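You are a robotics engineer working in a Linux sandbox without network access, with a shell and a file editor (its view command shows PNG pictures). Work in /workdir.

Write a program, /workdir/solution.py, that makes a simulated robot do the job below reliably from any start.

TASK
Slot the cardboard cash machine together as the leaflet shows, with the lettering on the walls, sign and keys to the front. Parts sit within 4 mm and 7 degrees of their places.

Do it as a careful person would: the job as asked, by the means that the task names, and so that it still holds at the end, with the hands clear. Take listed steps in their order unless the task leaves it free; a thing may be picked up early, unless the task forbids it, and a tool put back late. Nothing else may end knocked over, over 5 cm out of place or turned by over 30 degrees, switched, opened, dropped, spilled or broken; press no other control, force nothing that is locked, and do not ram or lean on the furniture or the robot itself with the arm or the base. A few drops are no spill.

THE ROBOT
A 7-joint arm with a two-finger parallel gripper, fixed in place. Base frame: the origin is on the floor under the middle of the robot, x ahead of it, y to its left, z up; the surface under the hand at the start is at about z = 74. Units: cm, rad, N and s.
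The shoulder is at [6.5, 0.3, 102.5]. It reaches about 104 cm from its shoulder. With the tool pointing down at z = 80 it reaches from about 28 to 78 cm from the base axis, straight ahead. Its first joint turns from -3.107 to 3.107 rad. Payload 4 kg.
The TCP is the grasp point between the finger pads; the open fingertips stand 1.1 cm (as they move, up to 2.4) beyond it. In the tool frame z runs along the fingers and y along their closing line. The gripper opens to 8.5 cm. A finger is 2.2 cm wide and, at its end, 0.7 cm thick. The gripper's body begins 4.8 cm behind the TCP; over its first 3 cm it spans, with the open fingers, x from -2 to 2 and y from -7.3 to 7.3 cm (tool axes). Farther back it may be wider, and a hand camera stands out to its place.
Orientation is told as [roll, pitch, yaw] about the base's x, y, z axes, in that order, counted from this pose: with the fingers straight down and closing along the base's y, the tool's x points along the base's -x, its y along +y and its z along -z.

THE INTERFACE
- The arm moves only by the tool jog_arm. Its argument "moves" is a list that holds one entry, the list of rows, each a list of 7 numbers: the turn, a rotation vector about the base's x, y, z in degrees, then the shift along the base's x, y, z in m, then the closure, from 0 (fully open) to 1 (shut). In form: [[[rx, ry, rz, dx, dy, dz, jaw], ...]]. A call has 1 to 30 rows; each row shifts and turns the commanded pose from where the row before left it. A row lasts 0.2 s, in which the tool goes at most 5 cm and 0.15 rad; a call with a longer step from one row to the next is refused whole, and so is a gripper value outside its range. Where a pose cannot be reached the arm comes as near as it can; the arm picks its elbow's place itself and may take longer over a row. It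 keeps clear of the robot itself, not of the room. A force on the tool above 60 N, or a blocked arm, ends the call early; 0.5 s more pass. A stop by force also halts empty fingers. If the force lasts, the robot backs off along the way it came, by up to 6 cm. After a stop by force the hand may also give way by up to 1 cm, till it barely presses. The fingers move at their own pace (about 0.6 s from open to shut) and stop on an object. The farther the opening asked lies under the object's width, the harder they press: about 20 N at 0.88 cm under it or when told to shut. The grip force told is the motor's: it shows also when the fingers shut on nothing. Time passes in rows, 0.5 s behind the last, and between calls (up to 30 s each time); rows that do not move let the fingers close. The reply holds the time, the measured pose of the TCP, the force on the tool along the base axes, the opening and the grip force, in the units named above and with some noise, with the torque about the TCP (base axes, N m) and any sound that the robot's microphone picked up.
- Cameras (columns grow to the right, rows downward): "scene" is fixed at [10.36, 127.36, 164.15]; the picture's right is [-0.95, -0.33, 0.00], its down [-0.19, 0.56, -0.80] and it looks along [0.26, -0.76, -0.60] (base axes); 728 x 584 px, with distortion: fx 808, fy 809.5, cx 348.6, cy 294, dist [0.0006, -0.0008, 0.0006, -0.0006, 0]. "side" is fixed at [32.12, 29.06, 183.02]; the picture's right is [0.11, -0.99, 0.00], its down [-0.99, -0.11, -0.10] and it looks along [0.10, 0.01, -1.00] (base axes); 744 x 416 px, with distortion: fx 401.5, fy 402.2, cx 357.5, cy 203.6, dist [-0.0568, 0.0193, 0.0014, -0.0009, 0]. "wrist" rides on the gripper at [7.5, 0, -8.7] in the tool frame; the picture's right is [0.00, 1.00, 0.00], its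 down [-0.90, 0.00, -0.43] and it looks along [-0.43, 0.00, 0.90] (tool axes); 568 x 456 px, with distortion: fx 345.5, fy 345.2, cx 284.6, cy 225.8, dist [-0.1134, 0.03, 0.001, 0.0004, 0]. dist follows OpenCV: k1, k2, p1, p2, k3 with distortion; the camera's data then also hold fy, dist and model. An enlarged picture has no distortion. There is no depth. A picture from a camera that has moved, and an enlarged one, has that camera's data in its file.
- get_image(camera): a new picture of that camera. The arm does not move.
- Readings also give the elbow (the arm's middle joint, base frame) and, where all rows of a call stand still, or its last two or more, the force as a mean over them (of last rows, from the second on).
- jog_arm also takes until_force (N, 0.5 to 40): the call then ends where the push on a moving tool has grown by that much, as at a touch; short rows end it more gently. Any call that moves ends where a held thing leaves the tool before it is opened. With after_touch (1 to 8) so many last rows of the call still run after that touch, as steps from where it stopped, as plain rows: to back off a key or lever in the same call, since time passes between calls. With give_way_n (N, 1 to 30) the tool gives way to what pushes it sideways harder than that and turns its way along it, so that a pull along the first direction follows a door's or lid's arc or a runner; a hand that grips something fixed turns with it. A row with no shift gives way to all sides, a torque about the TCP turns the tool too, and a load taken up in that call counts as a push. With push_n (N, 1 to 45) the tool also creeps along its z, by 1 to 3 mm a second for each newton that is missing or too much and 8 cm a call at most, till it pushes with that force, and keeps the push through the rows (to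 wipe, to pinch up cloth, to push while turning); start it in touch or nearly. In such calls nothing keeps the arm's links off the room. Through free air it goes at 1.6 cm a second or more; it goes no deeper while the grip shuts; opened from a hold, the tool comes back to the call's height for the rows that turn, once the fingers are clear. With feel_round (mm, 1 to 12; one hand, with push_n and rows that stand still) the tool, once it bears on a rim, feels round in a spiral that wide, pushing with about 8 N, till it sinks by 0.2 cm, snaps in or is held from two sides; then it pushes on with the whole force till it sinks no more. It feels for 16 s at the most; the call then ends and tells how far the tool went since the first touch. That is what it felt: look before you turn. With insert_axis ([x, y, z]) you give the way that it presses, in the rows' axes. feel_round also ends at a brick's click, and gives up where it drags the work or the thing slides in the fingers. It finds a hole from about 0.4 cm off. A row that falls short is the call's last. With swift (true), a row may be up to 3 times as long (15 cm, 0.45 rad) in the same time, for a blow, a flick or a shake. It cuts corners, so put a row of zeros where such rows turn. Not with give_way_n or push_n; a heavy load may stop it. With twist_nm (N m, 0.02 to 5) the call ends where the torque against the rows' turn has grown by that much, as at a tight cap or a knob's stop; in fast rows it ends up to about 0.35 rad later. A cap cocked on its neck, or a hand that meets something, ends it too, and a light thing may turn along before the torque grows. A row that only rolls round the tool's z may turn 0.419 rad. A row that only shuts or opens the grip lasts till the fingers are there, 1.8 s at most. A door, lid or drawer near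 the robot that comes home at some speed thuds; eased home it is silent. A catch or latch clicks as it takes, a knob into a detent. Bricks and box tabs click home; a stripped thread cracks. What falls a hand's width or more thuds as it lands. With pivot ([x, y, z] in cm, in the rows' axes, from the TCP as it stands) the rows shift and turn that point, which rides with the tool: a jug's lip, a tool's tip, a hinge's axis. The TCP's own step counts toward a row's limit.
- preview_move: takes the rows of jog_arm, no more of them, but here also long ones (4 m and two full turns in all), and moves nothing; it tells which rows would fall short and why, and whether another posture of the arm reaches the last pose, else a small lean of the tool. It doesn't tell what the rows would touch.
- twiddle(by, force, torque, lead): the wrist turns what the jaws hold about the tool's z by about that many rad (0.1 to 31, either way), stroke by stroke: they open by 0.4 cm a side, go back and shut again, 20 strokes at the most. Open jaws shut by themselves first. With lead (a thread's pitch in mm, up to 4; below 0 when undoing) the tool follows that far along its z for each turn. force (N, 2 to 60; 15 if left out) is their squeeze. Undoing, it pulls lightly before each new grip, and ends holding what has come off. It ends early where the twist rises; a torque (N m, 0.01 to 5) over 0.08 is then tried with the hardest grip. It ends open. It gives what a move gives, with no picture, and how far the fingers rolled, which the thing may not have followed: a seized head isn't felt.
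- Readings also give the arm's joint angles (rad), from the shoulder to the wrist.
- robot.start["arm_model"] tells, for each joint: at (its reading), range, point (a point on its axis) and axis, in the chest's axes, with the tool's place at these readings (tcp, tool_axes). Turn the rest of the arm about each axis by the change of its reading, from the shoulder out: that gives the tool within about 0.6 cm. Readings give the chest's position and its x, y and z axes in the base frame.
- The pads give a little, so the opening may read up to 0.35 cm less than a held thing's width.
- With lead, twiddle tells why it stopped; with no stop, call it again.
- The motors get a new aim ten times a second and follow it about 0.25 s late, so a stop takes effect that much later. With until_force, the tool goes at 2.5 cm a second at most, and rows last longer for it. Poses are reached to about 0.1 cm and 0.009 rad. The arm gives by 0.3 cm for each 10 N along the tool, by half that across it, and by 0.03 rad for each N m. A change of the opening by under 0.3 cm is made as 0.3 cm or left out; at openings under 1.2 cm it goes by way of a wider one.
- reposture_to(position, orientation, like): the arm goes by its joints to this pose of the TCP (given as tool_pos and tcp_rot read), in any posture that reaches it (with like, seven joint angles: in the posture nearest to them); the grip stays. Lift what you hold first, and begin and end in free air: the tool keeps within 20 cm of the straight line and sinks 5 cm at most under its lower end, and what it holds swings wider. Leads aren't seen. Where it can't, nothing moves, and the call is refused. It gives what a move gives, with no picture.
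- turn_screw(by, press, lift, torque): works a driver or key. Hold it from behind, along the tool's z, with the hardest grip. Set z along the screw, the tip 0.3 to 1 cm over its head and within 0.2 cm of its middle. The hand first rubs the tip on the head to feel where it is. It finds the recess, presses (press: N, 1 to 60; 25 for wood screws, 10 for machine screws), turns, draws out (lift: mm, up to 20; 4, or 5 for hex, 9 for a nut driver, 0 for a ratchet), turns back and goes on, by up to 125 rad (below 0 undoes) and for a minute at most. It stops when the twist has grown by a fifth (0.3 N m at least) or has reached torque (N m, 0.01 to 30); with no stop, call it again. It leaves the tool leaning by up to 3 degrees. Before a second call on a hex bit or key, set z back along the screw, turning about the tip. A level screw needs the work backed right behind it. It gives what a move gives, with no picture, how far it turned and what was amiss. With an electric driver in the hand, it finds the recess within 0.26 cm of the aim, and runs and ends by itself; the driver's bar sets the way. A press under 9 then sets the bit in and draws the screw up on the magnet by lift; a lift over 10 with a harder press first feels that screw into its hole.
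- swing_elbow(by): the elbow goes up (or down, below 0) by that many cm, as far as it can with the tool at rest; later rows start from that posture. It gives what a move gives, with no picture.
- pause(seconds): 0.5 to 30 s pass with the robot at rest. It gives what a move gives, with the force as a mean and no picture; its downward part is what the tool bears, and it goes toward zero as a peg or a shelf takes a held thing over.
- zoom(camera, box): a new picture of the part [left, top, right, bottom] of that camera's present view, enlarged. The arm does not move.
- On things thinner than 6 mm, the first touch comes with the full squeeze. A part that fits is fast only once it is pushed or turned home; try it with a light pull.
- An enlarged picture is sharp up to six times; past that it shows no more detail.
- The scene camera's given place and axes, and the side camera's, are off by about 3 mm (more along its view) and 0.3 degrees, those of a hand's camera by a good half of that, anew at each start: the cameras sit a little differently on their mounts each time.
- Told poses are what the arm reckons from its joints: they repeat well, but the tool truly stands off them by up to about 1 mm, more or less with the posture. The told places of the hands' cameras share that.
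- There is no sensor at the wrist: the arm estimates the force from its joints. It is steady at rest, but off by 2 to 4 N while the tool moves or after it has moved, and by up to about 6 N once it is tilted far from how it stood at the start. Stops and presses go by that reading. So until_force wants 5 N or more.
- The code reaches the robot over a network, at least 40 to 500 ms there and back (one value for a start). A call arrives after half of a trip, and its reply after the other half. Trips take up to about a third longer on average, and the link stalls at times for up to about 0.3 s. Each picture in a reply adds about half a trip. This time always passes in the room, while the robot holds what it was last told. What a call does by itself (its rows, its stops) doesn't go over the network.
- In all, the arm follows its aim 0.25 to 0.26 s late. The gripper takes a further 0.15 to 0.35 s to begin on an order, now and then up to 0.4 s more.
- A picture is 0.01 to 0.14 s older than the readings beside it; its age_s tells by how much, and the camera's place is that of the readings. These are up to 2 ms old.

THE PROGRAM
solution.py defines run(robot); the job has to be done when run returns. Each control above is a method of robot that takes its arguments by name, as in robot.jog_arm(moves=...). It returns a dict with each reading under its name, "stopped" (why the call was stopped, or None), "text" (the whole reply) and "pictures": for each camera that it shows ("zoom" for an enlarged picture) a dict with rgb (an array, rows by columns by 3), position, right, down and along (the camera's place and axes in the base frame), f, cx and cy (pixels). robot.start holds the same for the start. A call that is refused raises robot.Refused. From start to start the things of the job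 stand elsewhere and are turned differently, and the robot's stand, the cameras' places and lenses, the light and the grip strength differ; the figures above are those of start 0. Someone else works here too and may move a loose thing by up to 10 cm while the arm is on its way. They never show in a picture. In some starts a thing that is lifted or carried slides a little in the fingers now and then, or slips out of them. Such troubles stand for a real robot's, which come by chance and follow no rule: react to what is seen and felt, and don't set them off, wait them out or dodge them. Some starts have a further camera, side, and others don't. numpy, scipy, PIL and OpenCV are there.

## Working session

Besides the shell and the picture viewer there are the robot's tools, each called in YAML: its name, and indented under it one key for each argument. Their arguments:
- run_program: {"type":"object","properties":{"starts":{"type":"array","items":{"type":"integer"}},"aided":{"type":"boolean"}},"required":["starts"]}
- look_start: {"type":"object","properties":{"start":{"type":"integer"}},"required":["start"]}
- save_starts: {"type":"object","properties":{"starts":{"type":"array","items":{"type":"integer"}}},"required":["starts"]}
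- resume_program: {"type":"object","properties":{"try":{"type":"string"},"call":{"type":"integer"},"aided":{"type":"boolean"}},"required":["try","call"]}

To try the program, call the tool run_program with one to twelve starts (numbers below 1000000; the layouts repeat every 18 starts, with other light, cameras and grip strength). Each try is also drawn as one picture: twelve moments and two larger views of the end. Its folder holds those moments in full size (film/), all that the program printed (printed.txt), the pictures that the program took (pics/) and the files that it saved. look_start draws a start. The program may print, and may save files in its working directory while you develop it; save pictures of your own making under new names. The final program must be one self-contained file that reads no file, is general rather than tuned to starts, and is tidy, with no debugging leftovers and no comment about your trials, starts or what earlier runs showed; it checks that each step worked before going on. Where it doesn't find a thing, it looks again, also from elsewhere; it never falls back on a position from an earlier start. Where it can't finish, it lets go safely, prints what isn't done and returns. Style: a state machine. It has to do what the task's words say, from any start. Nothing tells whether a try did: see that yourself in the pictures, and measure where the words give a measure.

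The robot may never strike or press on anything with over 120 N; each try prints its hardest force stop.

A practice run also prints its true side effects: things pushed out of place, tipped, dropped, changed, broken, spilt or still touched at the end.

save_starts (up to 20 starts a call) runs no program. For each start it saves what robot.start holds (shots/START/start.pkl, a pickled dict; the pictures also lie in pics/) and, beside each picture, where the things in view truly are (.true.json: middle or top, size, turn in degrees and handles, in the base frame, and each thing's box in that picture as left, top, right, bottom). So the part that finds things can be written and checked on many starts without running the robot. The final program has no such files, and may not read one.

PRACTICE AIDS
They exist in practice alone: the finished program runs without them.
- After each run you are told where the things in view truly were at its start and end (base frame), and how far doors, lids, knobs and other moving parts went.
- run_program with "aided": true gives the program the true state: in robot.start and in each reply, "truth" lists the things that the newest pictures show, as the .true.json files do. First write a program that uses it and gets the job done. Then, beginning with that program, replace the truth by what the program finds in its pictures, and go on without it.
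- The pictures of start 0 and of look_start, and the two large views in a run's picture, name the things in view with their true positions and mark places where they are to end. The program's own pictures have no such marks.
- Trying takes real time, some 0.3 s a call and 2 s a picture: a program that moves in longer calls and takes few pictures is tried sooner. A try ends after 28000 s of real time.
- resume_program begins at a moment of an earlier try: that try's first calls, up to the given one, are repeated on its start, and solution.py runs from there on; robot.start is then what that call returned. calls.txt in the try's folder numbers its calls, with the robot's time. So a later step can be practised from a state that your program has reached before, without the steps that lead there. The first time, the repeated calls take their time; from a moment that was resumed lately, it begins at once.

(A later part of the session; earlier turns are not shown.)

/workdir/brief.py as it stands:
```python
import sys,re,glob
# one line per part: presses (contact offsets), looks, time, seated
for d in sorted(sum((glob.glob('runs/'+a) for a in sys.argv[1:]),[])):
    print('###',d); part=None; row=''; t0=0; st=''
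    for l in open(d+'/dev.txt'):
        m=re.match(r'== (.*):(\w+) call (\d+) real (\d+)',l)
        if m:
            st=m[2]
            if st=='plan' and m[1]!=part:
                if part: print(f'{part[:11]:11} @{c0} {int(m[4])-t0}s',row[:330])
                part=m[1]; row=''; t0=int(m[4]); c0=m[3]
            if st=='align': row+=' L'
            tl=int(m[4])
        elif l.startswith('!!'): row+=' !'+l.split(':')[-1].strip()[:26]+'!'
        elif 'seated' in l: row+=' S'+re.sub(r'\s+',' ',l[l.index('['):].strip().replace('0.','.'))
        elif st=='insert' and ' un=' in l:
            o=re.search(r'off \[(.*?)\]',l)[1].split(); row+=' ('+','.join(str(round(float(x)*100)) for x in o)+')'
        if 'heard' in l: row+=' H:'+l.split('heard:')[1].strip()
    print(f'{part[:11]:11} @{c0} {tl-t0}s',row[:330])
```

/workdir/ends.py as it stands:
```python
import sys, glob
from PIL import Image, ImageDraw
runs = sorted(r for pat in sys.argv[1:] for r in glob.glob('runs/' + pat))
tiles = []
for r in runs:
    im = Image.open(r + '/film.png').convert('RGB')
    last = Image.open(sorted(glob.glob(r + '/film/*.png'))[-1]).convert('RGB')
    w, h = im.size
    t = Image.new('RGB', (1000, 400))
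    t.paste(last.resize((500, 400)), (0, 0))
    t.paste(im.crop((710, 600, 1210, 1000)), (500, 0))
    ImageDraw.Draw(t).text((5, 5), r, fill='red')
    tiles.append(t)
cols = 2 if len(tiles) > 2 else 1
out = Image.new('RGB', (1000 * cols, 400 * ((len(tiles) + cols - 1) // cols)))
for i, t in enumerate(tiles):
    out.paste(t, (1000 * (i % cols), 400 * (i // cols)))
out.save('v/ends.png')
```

run_program:
  starts: [124,125,126,127,128,129,130,131,132,133,134,135]

```text
start 124: the program ran to its end; ended at 672 s after 436 calls; force stops 0; side effects: none; picture: runs/034_start124/film.png
truly, at the start (base frame, cm): yellow motor middle [44.2, -14.5, 75.7], turned -35.0 degrees; red battery middle [44.5, 18.2, 77.2], turned 100.0 degrees; card sleeve middle [45.9, -2.6, 77.5], turned -147.0 degrees; white receipt roll middle [45.5, 12.0, 76.3], turned -64.0 degrees; roller bearer middle [50.0, 53.5, 77.4], turned 0.0 degrees; roller bearer middle [50.0, 49.3, 77.4], turned 0.0 degrees; note roller middle [47.0, 41.5, 76.3], turned 0.0 degrees; note roller middle [52.0, 41.5, 76.3], turned 0.0 degrees; play money bundle middle [46.6, 28.5, 75.4], turned 50.0 degrees; side wall middle [53.0, 62.5, 82.9], turned 0.0 degrees; side wall middle [53.0, 58.0, 82.9], turned 0.0 degrees; front wall middle [65.0, -5.0, 77.8], turned -90.0 degrees; back wall middle [75.0, -5.0, 81.8], turned -90.0 degrees; screen panel middle [70.0, -5.0, 78.8], turned -90.0 degrees; deck panel middle [70.8, 52.5, 77.0], turned -90.0 degrees; key block middle [49.0, 19.5, 75.4], turned -90.0 degrees
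truly, at the end (base frame, cm): yellow motor middle [62.3, 21.0, 76.9], turned 0.0 degrees; red battery middle [69.6, 20.1, 78.4], turned -90.0 degrees; card sleeve middle [62.2, 17.7, 78.7], turned -90.0 degrees; white receipt roll middle [69.9, 27.1, 78.1], turned -138.0 degrees; roller bearer middle [62.9, 30.9, 78.0], turned 0.0 degrees; roller bearer middle [62.9, 23.6, 78.0], turned 0.0 degrees; note roller middle [65.1, 27.5, 79.0], turned 180.0 degrees; note roller middle [60.7, 27.4, 79.0], turned 180.0 degrees; play money bundle middle [63.1, 27.3, 80.5], turned 90.0 degrees; side wall middle [65.1, 32.5, 83.5], turned 0.0 degrees; side wall middle [65.1, 15.5, 83.5], turned 0.0 degrees; front wall middle [58.5, 24.0, 79.6], turned -90.0 degrees; back wall middle [71.7, 24.0, 83.6], turned -90.0 degrees; screen panel middle [68.1, 23.9, 86.6], turned -90.0 degrees; deck panel middle [62.0, 23.9, 83.7], turned -90.0 degrees; key block middle [62.1, 24.5, 83.5], turned -90.0 degrees
fitted 19 sim 671.7 real 1436

start 125: the program ran to its end; ended at 858 s after 444 calls; force stops 0; side effects: none; picture: runs/034_start125/film.png
truly, at the start (base frame, cm): yellow motor middle [42.5, 5.0, 75.5], turned -155.0 degrees; red battery middle [45.6, -3.2, 77.2], turned 20.0 degrees; card sleeve middle [52.2, -7.6, 77.5], turned 167.0 degrees; white receipt roll middle [52.0, -19.1, 76.3], turned 151.0 degrees; roller bearer middle [50.0, 48.5, 77.4], turned 0.0 degrees; roller bearer middle [50.0, 44.3, 77.4], turned 0.0 degrees; note roller middle [47.0, 36.5, 76.3], turned 0.0 degrees; note roller middle [52.0, 36.5, 76.3], turned 0.0 degrees; play money bundle middle [47.3, 23.1, 75.4], turned -1.0 degrees; side wall middle [53.0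, 57.5, 82.9], turned 0.0 degrees; side wall middle [53.0, 53.0, 82.9], turned 0.0 degrees; front wall middle [65.0, -10.0, 77.8], turned -90.0 degrees; back wall middle [75.0, -10.0, 81.8], turned -90.0 degrees; screen panel middle [70.0, -10.0, 78.8], turned -90.0 degrees; deck panel middle [70.8, 47.5, 77.0], turned -90.0 degrees; key block middle [49.0, 14.5, 75.4], turned -90.0 degrees
truly, at the end (base frame, cm): yellow motor middle [62.3, 15.9, 76.9], turned -1.0 degrees; red battery middle [69.5, 15.0, 78.4], turned -90.0 degrees; card sleeve middle [62.3, 12.7, 78.7], turned -90.0 degrees; white receipt roll middle [69.8, 22.0, 78.1], turned 122.0 degrees; roller bearer middle [62.9, 25.8, 78.0], turned 0.0 degrees; roller bearer middle [62.8, 18.6, 78.0], turned 0.0 degrees; note roller middle [65.1, 22.3, 79.0], turned 180.0 degrees; note roller middle [60.7, 22.2, 79.0], turned 180.0 degrees; play money bundle middle [63.1, 22.2, 80.5], turned 90.0 degrees; side wall middle [65.1, 27.6, 83.5], turned 0.0 degrees; side wall middle [65.0, 10.6, 83.5], turned 0.0 degrees; front wall middle [58.5, 19.1, 79.6], turned -90.0 degrees; back wall middle [71.7, 19.0, 83.6], turned -90.0 degrees; screen panel middle [68.1, 19.1, 86.6], turned -90.0 degrees; deck panel middle [62.0, 19.0, 83.6], turned -90.0 degrees; key block middle [62.1, 19.5, 83.5], turned -91.0 degrees
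fitted 19 sim 857.4 real 1588

start 126: the program ran to its end; ended at 856 s after 463 calls; force stops 0; side effects: none; picture: runs/034_start126/film.png
truly, at the start (base frame, cm): yellow motor middle [34.4, 25.8, 75.7], turned 2.0 degrees; red battery middle [34.0, -4.7, 77.2], turned -123.0 degrees; card sleeve middle [34.4, 4.8, 77.5], turned 61.0 degrees; white receipt roll middle [34.0, 9.9, 76.3], turned -178.0 degrees; roller bearer middle [40.0, 58.5, 77.4], turned 0.0 degrees; roller bearer middle [40.0, 54.3, 77.4], turned 0.0 degrees; note roller middle [37.0, 46.5, 76.3], turned 0.0 degrees; note roller middle [42.0, 46.5, 76.3], turned 0.0 degrees; play money bundle middle [36.6, 33.0, 75.4], turned 117.0 degrees; side wall middle [43.0, 67.5, 82.9], turned 0.0 degrees; side wall middle [43.0, 63.0, 82.9], turned 0.0 degrees; front wall middle [55.0, 0.0, 77.8], turned -90.0 degrees; back wall middle [65.0, 0.0, 81.8], turned -90.0 degrees; screen panel middle [60.0, 0.0, 78.8], turned -90.0 degrees; deck panel middle [60.8, 57.5, 77.0], turned -90.0 degrees; key block middle [33.3, 18.5, 75.4], turned -102.0 degrees
truly, at the end (base frame, cm): yellow motor middle [52.2, 26.0, 76.9], turned 0.0 degrees; red battery middle [59.6, 25.0, 78.4], turned -90.0 degrees; card sleeve middle [52.2, 22.8, 78.7], turned 90.0 degrees; white receipt roll middle [59.8, 32.1, 78.1], turned 40.0 degrees; roller bearer middle [52.8, 35.9, 78.0], turned 0.0 degrees; roller bearer middle [52.8, 28.7, 78.0], turned 0.0 degrees; note roller middle [55.1, 32.5, 79.0], turned -179.0 degrees; note roller middle [50.6, 32.4, 79.0], turned -180.0 degrees; play money bundle middle [53.0, 32.2, 80.5], turned -90.0 degrees; side wall middle [55.0, 37.6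, 83.5], turned 0.0 degrees; side wall middle [55.0, 20.6, 83.5], turned 0.0 degrees; front wall middle [48.4, 29.1, 79.6], turned -90.0 degrees; back wall middle [61.5, 29.1, 83.6], turned -90.0 degrees; screen panel middle [57.9, 29.1, 86.6], turned -90.0 degrees; deck panel middle [51.8, 29.0, 83.6], turned -90.0 degrees; key block middle [51.9, 29.5, 83.5], turned -90.0 degrees
front wall: it does not sit in its place
fitted 19 sim 856.1 real 1622

start 127: the program ran to its end; ended at 898 s after 498 calls; force stops 0; side effects: none; picture: runs/034_start127/film.png
truly, at the start (base frame, cm): yellow motor middle [37.4, 16.1, 75.7], turned 36.0 degrees; red battery middle [41.9, -16.3, 74.8], turned 25.0 degrees; card sleeve middle [39.5, 2.5, 77.5], turned -90.0 degrees; white receipt roll middle [36.6, 7.9, 76.3], turned 62.0 degrees; roller bearer middle [40.0, 58.5, 77.4], turned 0.0 degrees; roller bearer middle [40.0, 54.3, 77.4], turned 0.0 degrees; note roller middle [37.0, 46.5, 76.3], turned 0.0 degrees; note roller middle [42.0, 46.5, 76.3], turned 0.0 degrees; play money bundle middle [36.8, 36.2, 75.4], turned -88.0 degrees; side wall middle [43.0, 67.5, 82.9], turned 0.0 degrees; side wall middle [43.0, 63.0, 82.9], turned 0.0 degrees; front wall middle [55.0, 0.0, 77.8], turned -90.0 degrees; back wall middle [65.0, 0.0, 81.8], turned -90.0 degrees; screen panel middle [60.0, 0.0, 78.8], turned -90.0 degrees; deck panel middle [60.8, 57.5, 77.0], turned -90.0 degrees; key block middle [35.2, 26.3, 75.4], turned 167.0 degrees
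truly, at the end (base frame, cm): yellow motor middle [52.2, 26.0, 76.9], turned 0.0 degrees; red battery middle [59.6, 25.0, 78.4], turned 90.0 degrees; card sleeve middle [52.3, 22.7, 78.7], turned -90.0 degrees; white receipt roll middle [59.8, 32.1, 78.1], turned 58.0 degrees; roller bearer middle [52.9, 35.8, 78.0], turned 0.0 degrees; roller bearer middle [52.9, 28.6, 78.0], turned 0.0 degrees; note roller middle [55.1, 32.4, 79.0], turned 180.0 degrees; note roller middle [50.7, 32.3, 79.0], turned 0.0 degrees; side wall middle [55.1, 37.5, 83.5], turned 0.0 degrees; side wall middle [55.1, 20.5, 83.5], turned 0.0 degrees; front wall middle [48.4, 29.1, 79.6], turned -90.0 degrees; back wall middle [61.7, 29.0, 83.6], turned -90.0 degrees; screen panel middle [58.1, 29.0, 86.6], turned -90.0 degrees; deck panel middle [51.9, 29.1, 83.6], turned -90.0 degrees; key block middle [52.0, 29.6, 83.5], turned -90.0 degrees; purple cash card middle [52.2, 22.6, 81.2], turned 0.0 degrees
battery: the battery is not where it was
fitted 19 sim 898.3 real 1842

start 128: the program ran to its end; ended at 738 s after 434 calls; force stops 0; side effects: none; picture: runs/034_start128/film.png
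truly, at the start (base frame, cm): yellow motor middle [34.2, 6.4, 75.7], turned 127.0 degrees; red battery middle [42.3, -13.2, 77.2], turned -66.0 degrees; card sleeve middle [39.8, 0.0, 77.5], turned -96.0 degrees; white receipt roll middle [32.3, -10.7, 75.5], turned 140.0 degrees; roller bearer middle [40.0, 53.5, 77.4], turned 0.0 degrees; roller bearer middle [40.0, 49.3, 77.4], turned 0.0 degrees; note roller middle [37.0, 41.5, 76.3], turned 0.0 degrees; note roller middle [42.0, 41.5, 76.3], turned 0.0 degrees; play money bundle middle [34.9, 31.5, 75.4], turned 72.0 degrees; side wall middle [43.0, 62.5, 82.9], turned 0.0 degrees; side wall middle [43.0, 58.0, 82.9], turned 0.0 degrees; front wall middle [55.0, -5.0, 77.8], turned -90.0 degrees; back wall middle [65.0, -5.0, 81.8], turned -90.0 degrees; screen panel middle [60.0, -5.0, 78.8], turned -90.0 degrees; deck panel middle [60.8, 52.5, 77.0], turned -90.0 degrees; key block middle [39.0, 19.5, 75.4], turned -90.0 degrees
truly, at the end (base frame, cm): yellow motor middle [52.2, 20.9, 76.9], turned 0.0 degrees; red battery middle [59.6, 19.9, 78.4], turned 91.0 degrees; card sleeve middle [52.2, 17.7, 78.7], turned -90.0 degrees; white receipt roll middle [59.8, 26.9, 78.1], turned 126.0 degrees; roller bearer middle [52.8, 30.8, 78.0], turned 0.0 degrees; roller bearer middle [52.8, 23.6, 78.0], turned 0.0 degrees; note roller middle [55.0, 27.3, 79.0], turned -168.0 degrees; note roller middle [50.6, 27.3, 79.0], turned -179.0 degrees; play money bundle middle [53.0, 27.2, 80.5], turned 90.0 degrees; side wall middle [55.0, 32.5, 83.5], turned 0.0 degrees; side wall middle [55.0, 15.5, 83.5], turned 0.0 degrees; front wall middle [48.5, 24.1, 79.6], turned -90.0 degrees; back wall middle [61.6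, 24.1, 83.6], turned -90.0 degrees; screen panel middle [58.0, 24.1, 86.6], turned -90.0 degrees; deck panel middle [51.8, 24.0, 83.6], turned -90.0 degrees; key block middle [51.9, 24.6, 83.5], turned -90.0 degrees
fitted 19 sim 737.5 real 1474

start 129: the program ran to its end; ended at 696 s after 434 calls; force stops 0; side effects: none; picture: runs/034_start129/film.png
truly, at the start (base frame, cm): yellow motor middle [32.8, -1.0, 75.6], turned -131.0 degrees; red battery middle [39.8, -3.9, 77.2], turned 39.0 degrees; card sleeve middle [35.5, -13.9, 77.5], turned -146.0 degrees; white receipt roll middle [36.8, 15.9, 76.3], turned -84.0 degrees; roller bearer middle [40.0, 53.5, 77.4], turned 0.0 degrees; roller bearer middle [40.0, 49.3, 77.4], turned 0.0 degrees; note roller middle [37.0, 41.5, 76.3], turned 0.0 degrees; note roller middle [42.0, 41.5, 76.3], turned 0.0 degrees; play money bundle middle [38.7, 29.5, 75.4], turned 0.0 degrees; side wall middle [43.0, 62.5, 82.9], turned 0.0 degrees; side wall middle [43.0, 58.0, 82.9], turned 0.0 degrees; front wall middle [55.0, -5.0, 77.8], turned -90.0 degrees; back wall middle [65.0, -5.0, 81.8], turned -90.0 degrees; screen panel middle [60.0, -5.0, 78.8], turned -90.0 degrees; deck panel middle [60.8, 52.5, 77.0], turned -90.0 degrees; key block middle [37.2, 20.9, 75.4], turned 2.0 degrees
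truly, at the end (base frame, cm): yellow motor middle [52.2, 21.0, 76.9], turned 0.0 degrees; red battery middle [59.5, 20.0, 78.4], turned -90.0 degrees; card sleeve middle [52.3, 17.7, 78.7], turned -90.0 degrees; white receipt roll middle [59.9, 27.2, 78.1], turned -84.0 degrees; roller bearer middle [52.9, 30.9, 78.0], turned 0.0 degrees; roller bearer middle [52.9, 23.7, 78.0], turned 0.0 degrees; note roller middle [55.1, 27.4, 79.0], turned -180.0 degrees; note roller middle [50.7, 27.4, 79.0], turned -180.0 degrees; play money bundle middle [53.2, 27.3, 80.5], turned -90.0 degrees; side wall middle [55.1, 32.6, 83.5], turned 0.0 degrees; side wall middle [55.1, 15.6, 83.5], turned 0.0 degrees; front wall middle [48.5, 24.0, 79.6], turned -90.0 degrees; back wall middle [61.8, 24.0, 83.6], turned -90.0 degrees; screen panel middle [58.1, 24.1, 86.6], turned -90.0 degrees; deck panel middle [52.0, 24.1, 83.6], turned -90.0 degrees; key block middle [52.2, 24.6, 83.5], turned -90.0 degrees
fitted 19 sim 695.7 real 1339

start 130: the program ran to its end; ended at 770 s after 439 calls; force stops 0; side effects: none; picture: runs/034_start130/film.png
truly, at the start (base frame, cm): yellow motor middle [32.5, 40.7, 75.4], turned 94.0 degrees; red battery middle [37.0, 19.1, 77.2], turned -10.0 degrees; card sleeve middle [34.8, 6.9, 77.5], turned -124.0 degrees; white receipt roll middle [35.3, -3.4, 76.3], turned 126.0 degrees; roller bearer middle [40.0, 63.5, 77.4], turned 0.0 degrees; roller bearer middle [40.0, 59.3, 77.4], turned 0.0 degrees; note roller middle [37.0, 51.5, 76.3], turned 0.0 degrees; note roller middle [42.0, 51.5, 76.3], turned 0.0 degrees; play money bundle middle [40.1, 41.0, 75.4], turned -9.0 degrees; side wall middle [43.0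, 72.5, 82.9], turned 0.0 degrees; side wall middle [43.0, 68.0, 82.9], turned 0.0 degrees; front wall middle [55.0, 5.0, 77.8], turned -90.0 degrees; back wall middle [65.0, 5.0, 81.8], turned -90.0 degrees; screen panel middle [60.0, 5.0, 78.8], turned -90.0 degrees; deck panel middle [60.9, 62.5, 77.0], turned -90.0 degrees; key block middle [35.5, 29.7, 75.4], turned -142.0 degrees
truly, at the end (base frame, cm): yellow motor middle [52.2, 31.0, 76.9], turned 0.0 degrees; red battery middle [59.6, 30.1, 78.4], turned 90.0 degrees; card sleeve middle [52.2, 27.8, 78.7], turned -90.0 degrees; white receipt roll middle [59.8, 37.0, 78.1], turned 121.0 degrees; roller bearer middle [52.8, 40.9, 78.0], turned 0.0 degrees; roller bearer middle [52.8, 33.7, 78.0], turned 0.0 degrees; note roller middle [55.0, 37.3, 79.0], turned -180.0 degrees; note roller middle [50.6, 37.4, 79.0], turned -180.0 degrees; play money bundle middle [53.1, 37.3, 80.5], turned -90.0 degrees; side wall middle [55.0, 42.6, 83.5], turned 0.0 degrees; side wall middle [55.1, 25.6, 83.5], turned 0.0 degrees; front wall middle [48.5, 34.1, 79.6], turned -90.0 degrees; back wall middle [61.7, 34.1, 83.6], turned -90.0 degrees; screen panel middle [58.0, 34.1, 86.6], turned -90.0 degrees; deck panel middle [51.9, 34.1, 83.6], turned -90.0 degrees; key block middle [52.2, 34.6, 83.5], turned -90.0 degrees
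fitted 19 sim 769.4 real 1478

start 131: the program ran to its end; ended at 729 s after 474 calls; force stops 0; side effects: none; picture: runs/034_start131/film.png
truly, at the start (base frame, cm): yellow motor middle [34.2, -9.5, 75.7], turned 179.0 degrees; red battery middle [36.4, 9.3, 77.2], turned 77.0 degrees; card sleeve middle [36.8, 2.0, 77.5], turned -5.0 degrees; white receipt roll middle [32.0, 7.7, 75.5], turned 74.0 degrees; roller bearer middle [40.0, 58.5, 77.4], turned 0.0 degrees; roller bearer middle [40.0, 54.3, 77.4], turned 0.0 degrees; note roller middle [37.0, 46.5, 76.3], turned 0.0 degrees; note roller middle [42.0, 46.5, 76.3], turned 0.0 degrees; play money bundle middle [35.6, 34.7, 75.4], turned 74.0 degrees; side wall middle [43.0, 67.5, 82.9], turned 0.0 degrees; side wall middle [43.0, 63.0, 82.9], turned 0.0 degrees; front wall middle [55.0, 0.0, 77.8], turned -90.0 degrees; back wall middle [65.0, 0.0, 81.8], turned -90.0 degrees; screen panel middle [60.0, 0.0, 78.8], turned -90.0 degrees; deck panel middle [60.8, 57.5, 77.0], turned -90.0 degrees; key block middle [32.5, 17.4, 75.2], turned 111.0 degrees
truly, at the end (base frame, cm): yellow motor middle [52.2, 26.0, 76.9], turned 0.0 degrees; red battery middle [59.4, 25.1, 78.4], turned -90.0 degrees; card sleeve middle [52.1, 22.8, 78.7], turned -90.0 degrees; white receipt roll middle [59.7, 32.1, 78.1], turned -124.0 degrees; roller bearer middle [52.8, 35.9, 78.0], turned 0.0 degrees; roller bearer middle [52.8, 28.5, 78.0], turned 0.0 degrees; note roller middle [54.9, 32.2, 79.0], turned -114.0 degrees; note roller middle [50.6, 32.5, 79.0], turned -176.0 degrees; play money bundle middle [53.0, 32.2, 80.5], turned -90.0 degrees; side wall middle [54.9, 37.6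, 83.5], turned 0.0 degrees; side wall middle [54.9, 20.5, 83.5], turned 0.0 degrees; front wall middle [48.3, 29.1, 79.6], turned -90.0 degrees; back wall middle [61.6, 29.1, 83.6], turned -90.0 degrees; screen panel middle [57.9, 29.0, 86.6], turned -90.0 degrees; deck panel middle [51.7, 29.1, 83.6], turned -90.0 degrees; key block middle [51.9, 29.6, 83.5], turned -90.0 degrees
card sleeve: it does not sit in its place
fitted 19 sim 729.1 real 1465

start 132: the program ran to its end; ended at 737 s after 429 calls; force stops 0; side effects: none; picture: runs/034_start132/film.png
truly, at the start (base frame, cm): yellow motor middle [40.8, 2.8, 75.7], turned -168.0 degrees; red battery middle [41.4, 9.6, 77.2], turned 145.0 degrees; card sleeve middle [44.3, -7.9, 77.5], turned -177.0 degrees; white receipt roll middle [44.3, 17.6, 76.3], turned -90.0 degrees; roller bearer middle [45.0, 58.5, 77.4], turned 0.0 degrees; roller bearer middle [45.0, 54.3, 77.4], turned 0.0 degrees; note roller middle [42.0, 46.5, 76.3], turned 0.0 degrees; note roller middle [47.0, 46.5, 76.3], turned 0.0 degrees; play money bundle middle [43.7, 34.5, 75.4], turned 0.0 degrees; side wall middle [48.0, 67.5, 82.9], turned 0.0 degrees; side wall middle [48.0, 63.0, 82.9], turned 0.0 degrees; front wall middle [60.0, 0.0, 77.8], turned -90.0 degrees; back wall middle [70.0, 0.0, 81.8], turned -90.0 degrees; screen panel middle [65.0, 0.0, 78.8], turned -90.0 degrees; deck panel middle [65.8, 57.5, 77.0], turned -90.0 degrees; key block middle [38.0, 24.5, 75.3], turned 76.0 degrees
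truly, at the end (base frame, cm): yellow motor middle [57.3, 26.0, 76.9], turned 0.0 degrees; red battery middle [64.6, 25.1, 78.4], turned -90.0 degrees; card sleeve middle [57.2, 22.7, 78.7], turned 90.0 degrees; white receipt roll middle [64.9, 32.0, 78.1], turned -133.0 degrees; roller bearer middle [57.9, 35.9, 78.0], turned 0.0 degrees; roller bearer middle [57.9, 28.6, 78.0], turned 0.0 degrees; note roller middle [60.1, 32.4, 79.0], turned 0.0 degrees; note roller middle [55.6, 32.4, 79.0], turned 0.0 degrees; play money bundle middle [58.0, 32.2, 80.5], turned 90.0 degrees; side wall middle [60.1, 37.5, 83.5], turned 0.0 degrees; side wall middle [60.0, 20.5, 83.5], turned 0.0 degrees; front wall middle [53.5, 29.0, 79.6], turned -90.0 degrees; back wall middle [66.7, 29.0, 83.6], turned -90.0 degrees; screen panel middle [63.1, 29.0, 86.6], turned -90.0 degrees; deck panel middle [57.0, 29.1, 83.6], turned -90.0 degrees; key block middle [57.2, 29.6, 83.5], turned -90.0 degrees
fitted 19 sim 736.5 real 1396

start 133: the program ran to its end; ended at 692 s after 434 calls; force stops 0; side effects: none; picture: runs/034_start133/film.png
truly, at the start (base frame, cm): yellow motor middle [43.3, 1.2, 75.7], turned 22.0 degrees; red battery middle [39.8, -5.8, 77.2], turned -126.0 degrees; card sleeve middle [41.1, -18.7, 77.5], turned 95.0 degrees; white receipt roll middle [35.8, 8.5, 75.1], turned -88.0 degrees; roller bearer middle [45.0, 48.5, 77.4], turned 0.0 degrees; roller bearer middle [45.0, 44.3, 77.4], turned 0.0 degrees; note roller middle [42.0, 36.5, 76.3], turned 0.0 degrees; note roller middle [47.0, 36.5, 76.3], turned 0.0 degrees; play money bundle middle [40.7, 25.7, 75.4], turned 15.0 degrees; side wall middle [48.0, 57.5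, 82.9], turned 0.0 degrees; side wall middle [48.0, 53.0, 82.9], turned 0.0 degrees; front wall middle [60.0, -10.0, 77.8], turned -90.0 degrees; back wall middle [70.0, -10.0, 81.8], turned -90.0 degrees; screen panel middle [65.0, -10.0, 78.8], turned -90.0 degrees; deck panel middle [65.8, 47.5, 77.0], turned -90.0 degrees; key block middle [40.6, 14.1, 75.4], turned 93.0 degrees
truly, at the end (base frame, cm): yellow motor middle [57.3, 15.9, 76.9], turned 0.0 degrees; red battery middle [64.5, 15.0, 78.4], turned 90.0 degrees; card sleeve middle [57.2, 12.6, 78.7], turned 90.0 degrees; white receipt roll middle [64.8, 22.0, 78.1], turned 142.0 degrees; roller bearer middle [57.9, 25.8, 78.0], turned 0.0 degrees; roller bearer middle [57.9, 18.6, 78.0], turned 0.0 degrees; note roller middle [60.1, 22.3, 79.0], turned 180.0 degrees; note roller middle [55.7, 22.2, 79.0], turned 180.0 degrees; play money bundle middle [58.1, 22.2, 80.5], turned -90.0 degrees; side wall middle [60.1, 27.5, 83.5], turned 0.0 degrees; side wall middle [60.1, 10.5, 83.5], turned 0.0 degrees; front wall middle [53.5, 19.1, 79.6], turned -90.0 degrees; back wall middle [66.7, 19.0, 83.6], turned -90.0 degrees; screen panel middle [63.1, 19.0, 86.6], turned -90.0 degrees; deck panel middle [56.9, 19.0, 83.6], turned -90.0 degrees; key block middle [57.1, 19.5, 83.5], turned -90.0 degrees
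fitted 19 sim 692.2 real 1349

start 134: the program ran to its end; ended at 949 s after 501 calls; force stops 0; side effects: none; picture: runs/034_start134/film.png
truly, at the start (base frame, cm): yellow motor middle [39.5, 17.5, 75.7], turned 0.0 degrees; red battery middle [38.5, 12.5, 77.2], turned -90.0 degrees; card sleeve middle [39.0, -4.1, 77.5], turned 130.0 degrees; white receipt roll middle [30.2, 14.6, 75.1], turned 96.0 degrees; roller bearer middle [40.0, 63.5, 77.4], turned 0.0 degrees; roller bearer middle [40.0, 59.3, 77.4], turned 0.0 degrees; note roller middle [37.0, 51.5, 76.3], turned 0.0 degrees; note roller middle [42.0, 51.5, 76.3], turned 0.0 degrees; play money bundle middle [37.5, 32.1, 75.4], turned -93.0 degrees; side wall middle [43.0, 72.5, 82.9], turned 0.0 degrees; side wall middle [43.0, 68.0, 82.9], turned 0.0 degrees; front wall middle [55.0, 5.0, 77.8], turned -90.0 degrees; back wall middle [65.0, 5.0, 81.8], turned -90.0 degrees; screen panel middle [60.0, 5.0, 78.8], turned -90.0 degrees; deck panel middle [60.8, 62.5, 77.0], turned -90.0 degrees; key block middle [36.4, 24.8, 75.4], turned -80.0 degrees
truly, at the end (base frame, cm): yellow motor middle [52.2, 31.0, 76.9], turned -1.0 degrees; red battery middle [59.4, 30.0, 78.4], turned 90.0 degrees; card sleeve middle [52.1, 27.7, 78.7], turned 90.0 degrees; white receipt roll middle [59.7, 37.0, 78.1], turned 112.0 degrees; roller bearer middle [52.9, 40.8, 78.0], turned -1.0 degrees; roller bearer middle [52.8, 33.7, 78.0], turned 0.0 degrees; note roller middle [55.1, 37.2, 79.0], turned 179.0 degrees; note roller middle [50.7, 37.3, 79.0], turned 180.0 degrees; play money bundle middle [53.1, 37.3, 80.5], turned 89.0 degrees; side wall middle [55.0, 42.5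, 83.5], turned 0.0 degrees; side wall middle [54.9, 25.5, 83.5], turned 0.0 degrees; front wall middle [48.4, 34.0, 79.6], turned -90.0 degrees; back wall middle [61.6, 34.0, 83.6], turned -90.0 degrees; screen panel middle [58.0, 34.1, 86.6], turned -90.0 degrees; deck panel middle [51.8, 34.0, 83.7], turned -90.0 degrees; key block middle [51.9, 34.4, 83.5], turned -90.0 degrees
roof: it has slipped out of the fingers
roof: there is no way to take hold of it
roof: there is no way to take hold of it
roof: there is no way to take hold of it
roof: there is no way to take hold of it
fitted 17 sim 948.4 real 1902

start 135: the program ran to its end; ended at 916 s after 565 calls; force stops 0; side effects: none; picture: runs/034_start135/film.png
truly, at the start (base frame, cm): yellow motor middle [33.6, -6.3, 75.7], turned -171.0 degrees; red battery middle [40.6, 4.2, 77.2], turned 52.0 degrees; card sleeve middle [40.1, -11.0, 77.5], turned 165.0 degrees; white receipt roll middle [35.5, 7.4, 76.3], turned -56.0 degrees; roller bearer middle [40.0, 58.5, 77.4], turned 0.0 degrees; roller bearer middle [40.0, 54.3, 77.4], turned 0.0 degrees; note roller middle [37.0, 46.5, 76.3], turned 0.0 degrees; note roller middle [42.0, 46.5, 76.3], turned 0.0 degrees; play money bundle middle [35.0, 34.8, 75.4], turned -79.0 degrees; side wall middle [43.0, 67.5, 82.9], turned 0.0 degrees; side wall middle [43.0, 63.0, 82.9], turned 0.0 degrees; front wall middle [55.0, 0.0, 77.8], turned -90.0 degrees; back wall middle [65.0, 0.0, 81.8], turned -90.0 degrees; screen panel middle [60.0, 0.0, 78.8], turned -90.0 degrees; deck panel middle [60.8, 57.5, 77.0], turned -90.0 degrees; key block middle [36.8, 25.4, 75.4], turned -81.0 degrees
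truly, at the end (base frame, cm): yellow motor middle [52.2, 26.0, 76.9], turned 0.0 degrees; red battery middle [59.5, 25.1, 78.4], turned 90.0 degrees; card sleeve middle [52.1, 22.8, 78.7], turned -90.0 degrees; white receipt roll middle [59.8, 32.1, 78.1], turned -146.0 degrees; roller bearer middle [52.7, 35.9, 78.0], turned 0.0 degrees; roller bearer middle [52.8, 28.7, 78.0], turned 0.0 degrees; note roller middle [55.0, 32.4, 79.0], turned -180.0 degrees; note roller middle [50.5, 32.4, 79.0], turned 179.0 degrees; play money bundle middle [52.9, 32.2, 80.5], turned 90.0 degrees; side wall middle [54.9, 37.6, 83.5], turned 0.0 degrees; side wall middle [54.9, 20.6, 83.5], turned 0.0 degrees; front wall middle [48.3, 29.1, 79.6], turned -90.0 degrees; back wall middle [61.6, 29.1, 83.6], turned -90.0 degrees; screen panel middle [57.9, 29.1, 86.6], turned -90.0 degrees; deck panel middle [51.8, 29.1, 83.6], turned -90.0 degrees; key block middle [51.9, 29.6, 83.5], turned -90.0 degrees
card: it has slipped out of the fingers
card: it is nowhere to be seen
fitted 19 sim 915.7 real 1936
```

```bash
cd /workdir; python ends.py '034*'; python brief.py '034*' | cut -c1-260 | head -60
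```

```text
### runs/034_start124
battery     @29 95s  L (-1,-5,109) (1,-2,-8) S[ .01 .02 -.14 -.02 .50 -.41]
motor       @51 58s  L (-7,0,102) (2,3,-5) S[ .02 .04 -.05 .63 .32 -.34]
receipt rol @71 77s  L (3,1,443) (-2,4,-1) (4,0,-3) S[ .03 -.03 -.07 -.02 .06 59.45]
card sleeve @94 55s  L (-4,0,103) (1,4,-1) S[ .09 .06 .00 -.51 -.55 179.91]
right beare @116 51s  L (0,7,159) (2,-3,6) S[ .07 -.04 .03 .28 .12 -.21]
left bearer @136 62s  L (1,-2,166) (2,2,-2) S[ .03 .01 -.06 .09 -.15 -.31]
back roller @156 49s  L (-7,-6,248) (2,8,-8) S[ .04 .16 -.07 .25 .18 .20]
front rolle @176 48s  L (-3,-4,245) (5,5,-13) S[ .03 .09 -.11 -.07 -.07 -.22]
money       @196 50s  L (-4,2,118) (1,1,-9) S[ .13 .02 .01 .40 -.24 -179.99]
right side  @216 96s  L (-5,-4,162) (-10,1,76) (1,5,-6) S[-.03 -.05 -.04 .18 -.04 .42]
left side w @238 76s  L (0,4,158) (0,7,1) S[-.07 -.03 .10 .05 -.03 .18]
front wall  @258 74s  L (3,3,648) (-6,1,168) (2,-2,-3) S[ .04 -.04 .03 .01 .16 -.14]
back wall   @279 87s  L (-4,-2,1446) (3,-8,967) (1,-4,364) (2,-4,-2) S[-.03 -.04 .02 .54 .41 .20]
screen      @301 84s  L (-3,-1,839) (-3,2,343) (0,-1,4) S[ .01 -.00 .03 .16 .39 .06]
deck        @322 61s  L (-1,9,150) (1,-3,0) S[-.03 -.01 .00 -.10 -.15 -.11]
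card        @342 85s  L (-5,-7,669) (2,-4,413) (3,2,10) S[-.04 .10 -.01 .31 -.41 .34]
key block   @364 59s  L (13,6,78) (-1,2,-13) S[-.01 .01 -.03 -.11 .18 -.03]
roof        @383 58s  L (0,2,142) (4,5,-5) S[ .07 .06 -.03 .19 -.21 -.06]
sign        @402 108s  L (4,0,156) (-1,-2,109) (-8,-1,-7) S[-.05 -.05 -.09 .40 1.05 -.00]
### runs/034_start125
battery     @29 91s  L (6,-3,103) (-6,8,54) (0,-8,53) (4,5,-8) S[-.03 .04 -.09 .39 -.31 .32]
motor       @51 61s  L (-3,1,103) (1,-4,4) S[ .10 -.00 -.07 -.31 1.06 -.57]
receipt rol @71 74s  L (1,-2,450) (2,-1,10) (7,-1,3) S[ .01 -.02 -.05 -.18 -.16 119.70]
card sleeve @95 61s  L (5,2,103) (1,-2,-6) S[ .00 -.07 -.01 -.51 -.25 .29]
right beare @117 57s  L (-1,4,162) (6,3,3) S[ .07 -.02 .04 .14 -.06 -.34]
left bearer @137 64s  L (5,-2,162) (5,4,-1) S[-.01 -.05 -.02 -.03 -.19 -.56]
back roller @157 52s  L (1,3,237) (7,-2,-7) S[ .06 -.01 -.05 .28 -.29 .05]
front rolle @177 55s  L (5,0,239) (1,-1,2) S[-.01 -.03 -.03 -.20 -.37 .08]
money       @197 54s  L (-4,2,113) (8,0,-7) S[ .14 -.01 .04 -.14 -.07 .18]
right side  @217 100s  L (6,4,162) (-2,0,102) (-7,-3,7) S[-.02 -.08 .04 .48 .12 .52]
left side w @239 96s  L (2,-10,154) (-4,2,97) (6,3,-1) S[-.03 .05 .01 -.12 .10 .18]
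front wall  @261 82s  L (0,-4,650) (-3,-6,168) (4,-3,0) S[ .10 -.08 -.02 -.25 .49 -.17]
back wall   @283 94s  L (-11,7,1444) (-3,-3,946) (8,3,341) (-3,-2,4) S[ .09 -.19 -.05 .29 .35 -.22]
screen      @305 90s  L (4,-5,846) (-2,2,358) (5,8,5) S[-.04 .07 .08 .06 .65 -.13]
deck        @327 78s  L (-2,3,139) (1,4,-22) S[-.01 -.00 .04 .09 -.09 .00]
card        @349 88s  L (-8,7,658) (3,-2,167) (0,-2,31) (2,0,31) S[-.02 .04 .06 .23 -.11 -.58]
key block   @371 59s  L (1,7,73) (3,-1,-10) S[ .01 -.07 -.02 -.14 .04 -.29]
roof        @390 88s  L (-5,13,147) (1,-6,99) (-1,-8,98) (6,9,-3) S[ .08 .04 .03 .11 -.21 -.09]
sign        @412 94s  L (6,7,163) (-3,1,-8) S[-.02 -.11 .05 .45 .42 .10]
### runs/034_start126
battery     @29 78s  L (-2,0,105) (3,0,-10) S[ .07 -.04 -.12 -.11 -.65 178.44]
motor       @49 54s  L (4,-1,103) (4,3,-2) S[-.00 .05 -.05 .36 .61 .20]
receipt rol @69 63s  L (2,-1,449) (0,2,33) (-3,-3,-2) S[-.02 .02 -.07 -.05 -.00 -.82]
card sleeve @90 51s  L (-2,-7,104) (2,1,-6) S[ .14 .03 .03 -.30 -.50 .05]
right beare @110 54s  L (3,-6,168) (3,2,7) S[.04 .01 .03 .11 .11 .07]
left bearer @130 62s  L (-4,-2,160) (2,-3,13) S[ .06 -.01 -.02 -.20 -.15 -.22]
back roller @150 53s  L (0,-1,243) (6,7,-10) S[ .07 .10 -.22 -.54 -.68 -.37]
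front rolle @170 55s  L (6,2,243) (-3,-1,-5) S[-.03 .09 -.05 .06 -.18 .23]
money       @190 57s  L (7,0,112) (3,0,-8) S[ .03 -.03 -.00 -.09 -.04 -.00]
right side  @211 79s  L (0,-1,172) (0,-5,-2) S[-.03 -.04 .10 .81 .03 .34]
left side w @231 93s  L (10,8,160) (-2,-5,110) (2,-8,14) S[-.03 -.08 .05 -.12 .34 -.16]
front wall  @253 179s  L (-8,-11,639) (3,-7,149) (6,-12,1) !it does not sit in its pla! L (3,-12,-5) (2,-13,-14) S[-.00 -.20 -.07 -1.01 -.30 -.18]
back wall   @303 163s  L (5,68,1447) (3,50,1100) (2,38,1006) (-1,12,920) (-2,-20,290) (5,-2,-9) S[-.19 .09 -.07 .10 .22 -.02]
screen      @330 80s  L (0,-1,845) (0,-1,362) (2,5,1) S[-.03 .05 -.05 .25 .47 .09]
deck        @351 67s  L (-3,2,150) (9,-3,-5) S[-.00 .00 .07 .20 -.18 -.19]
card        @371 79s  L (11,-1,660) (1,0,165) (1,-1,-1) S[ .02 .05 -.03 .17 -1.02 -.12]
key block   @393 60s  L (-2,5,76) (5,-8,1) S[ .01 -.07 .02 .29 -.11 -.25]
roof        @412 55s  L (2,-3,141) (6,-3,-6) S[ .03 .03 .01 .02 -.16 .53]
sign        @432 96s  L (2,3,158) (-1,1,-11) S[ .01 -.03 -.24 .58 .45 .39]Exception ignored on flushing sys.stdout:
BrokenPipeError: [Errno 32] Broken pipe
```

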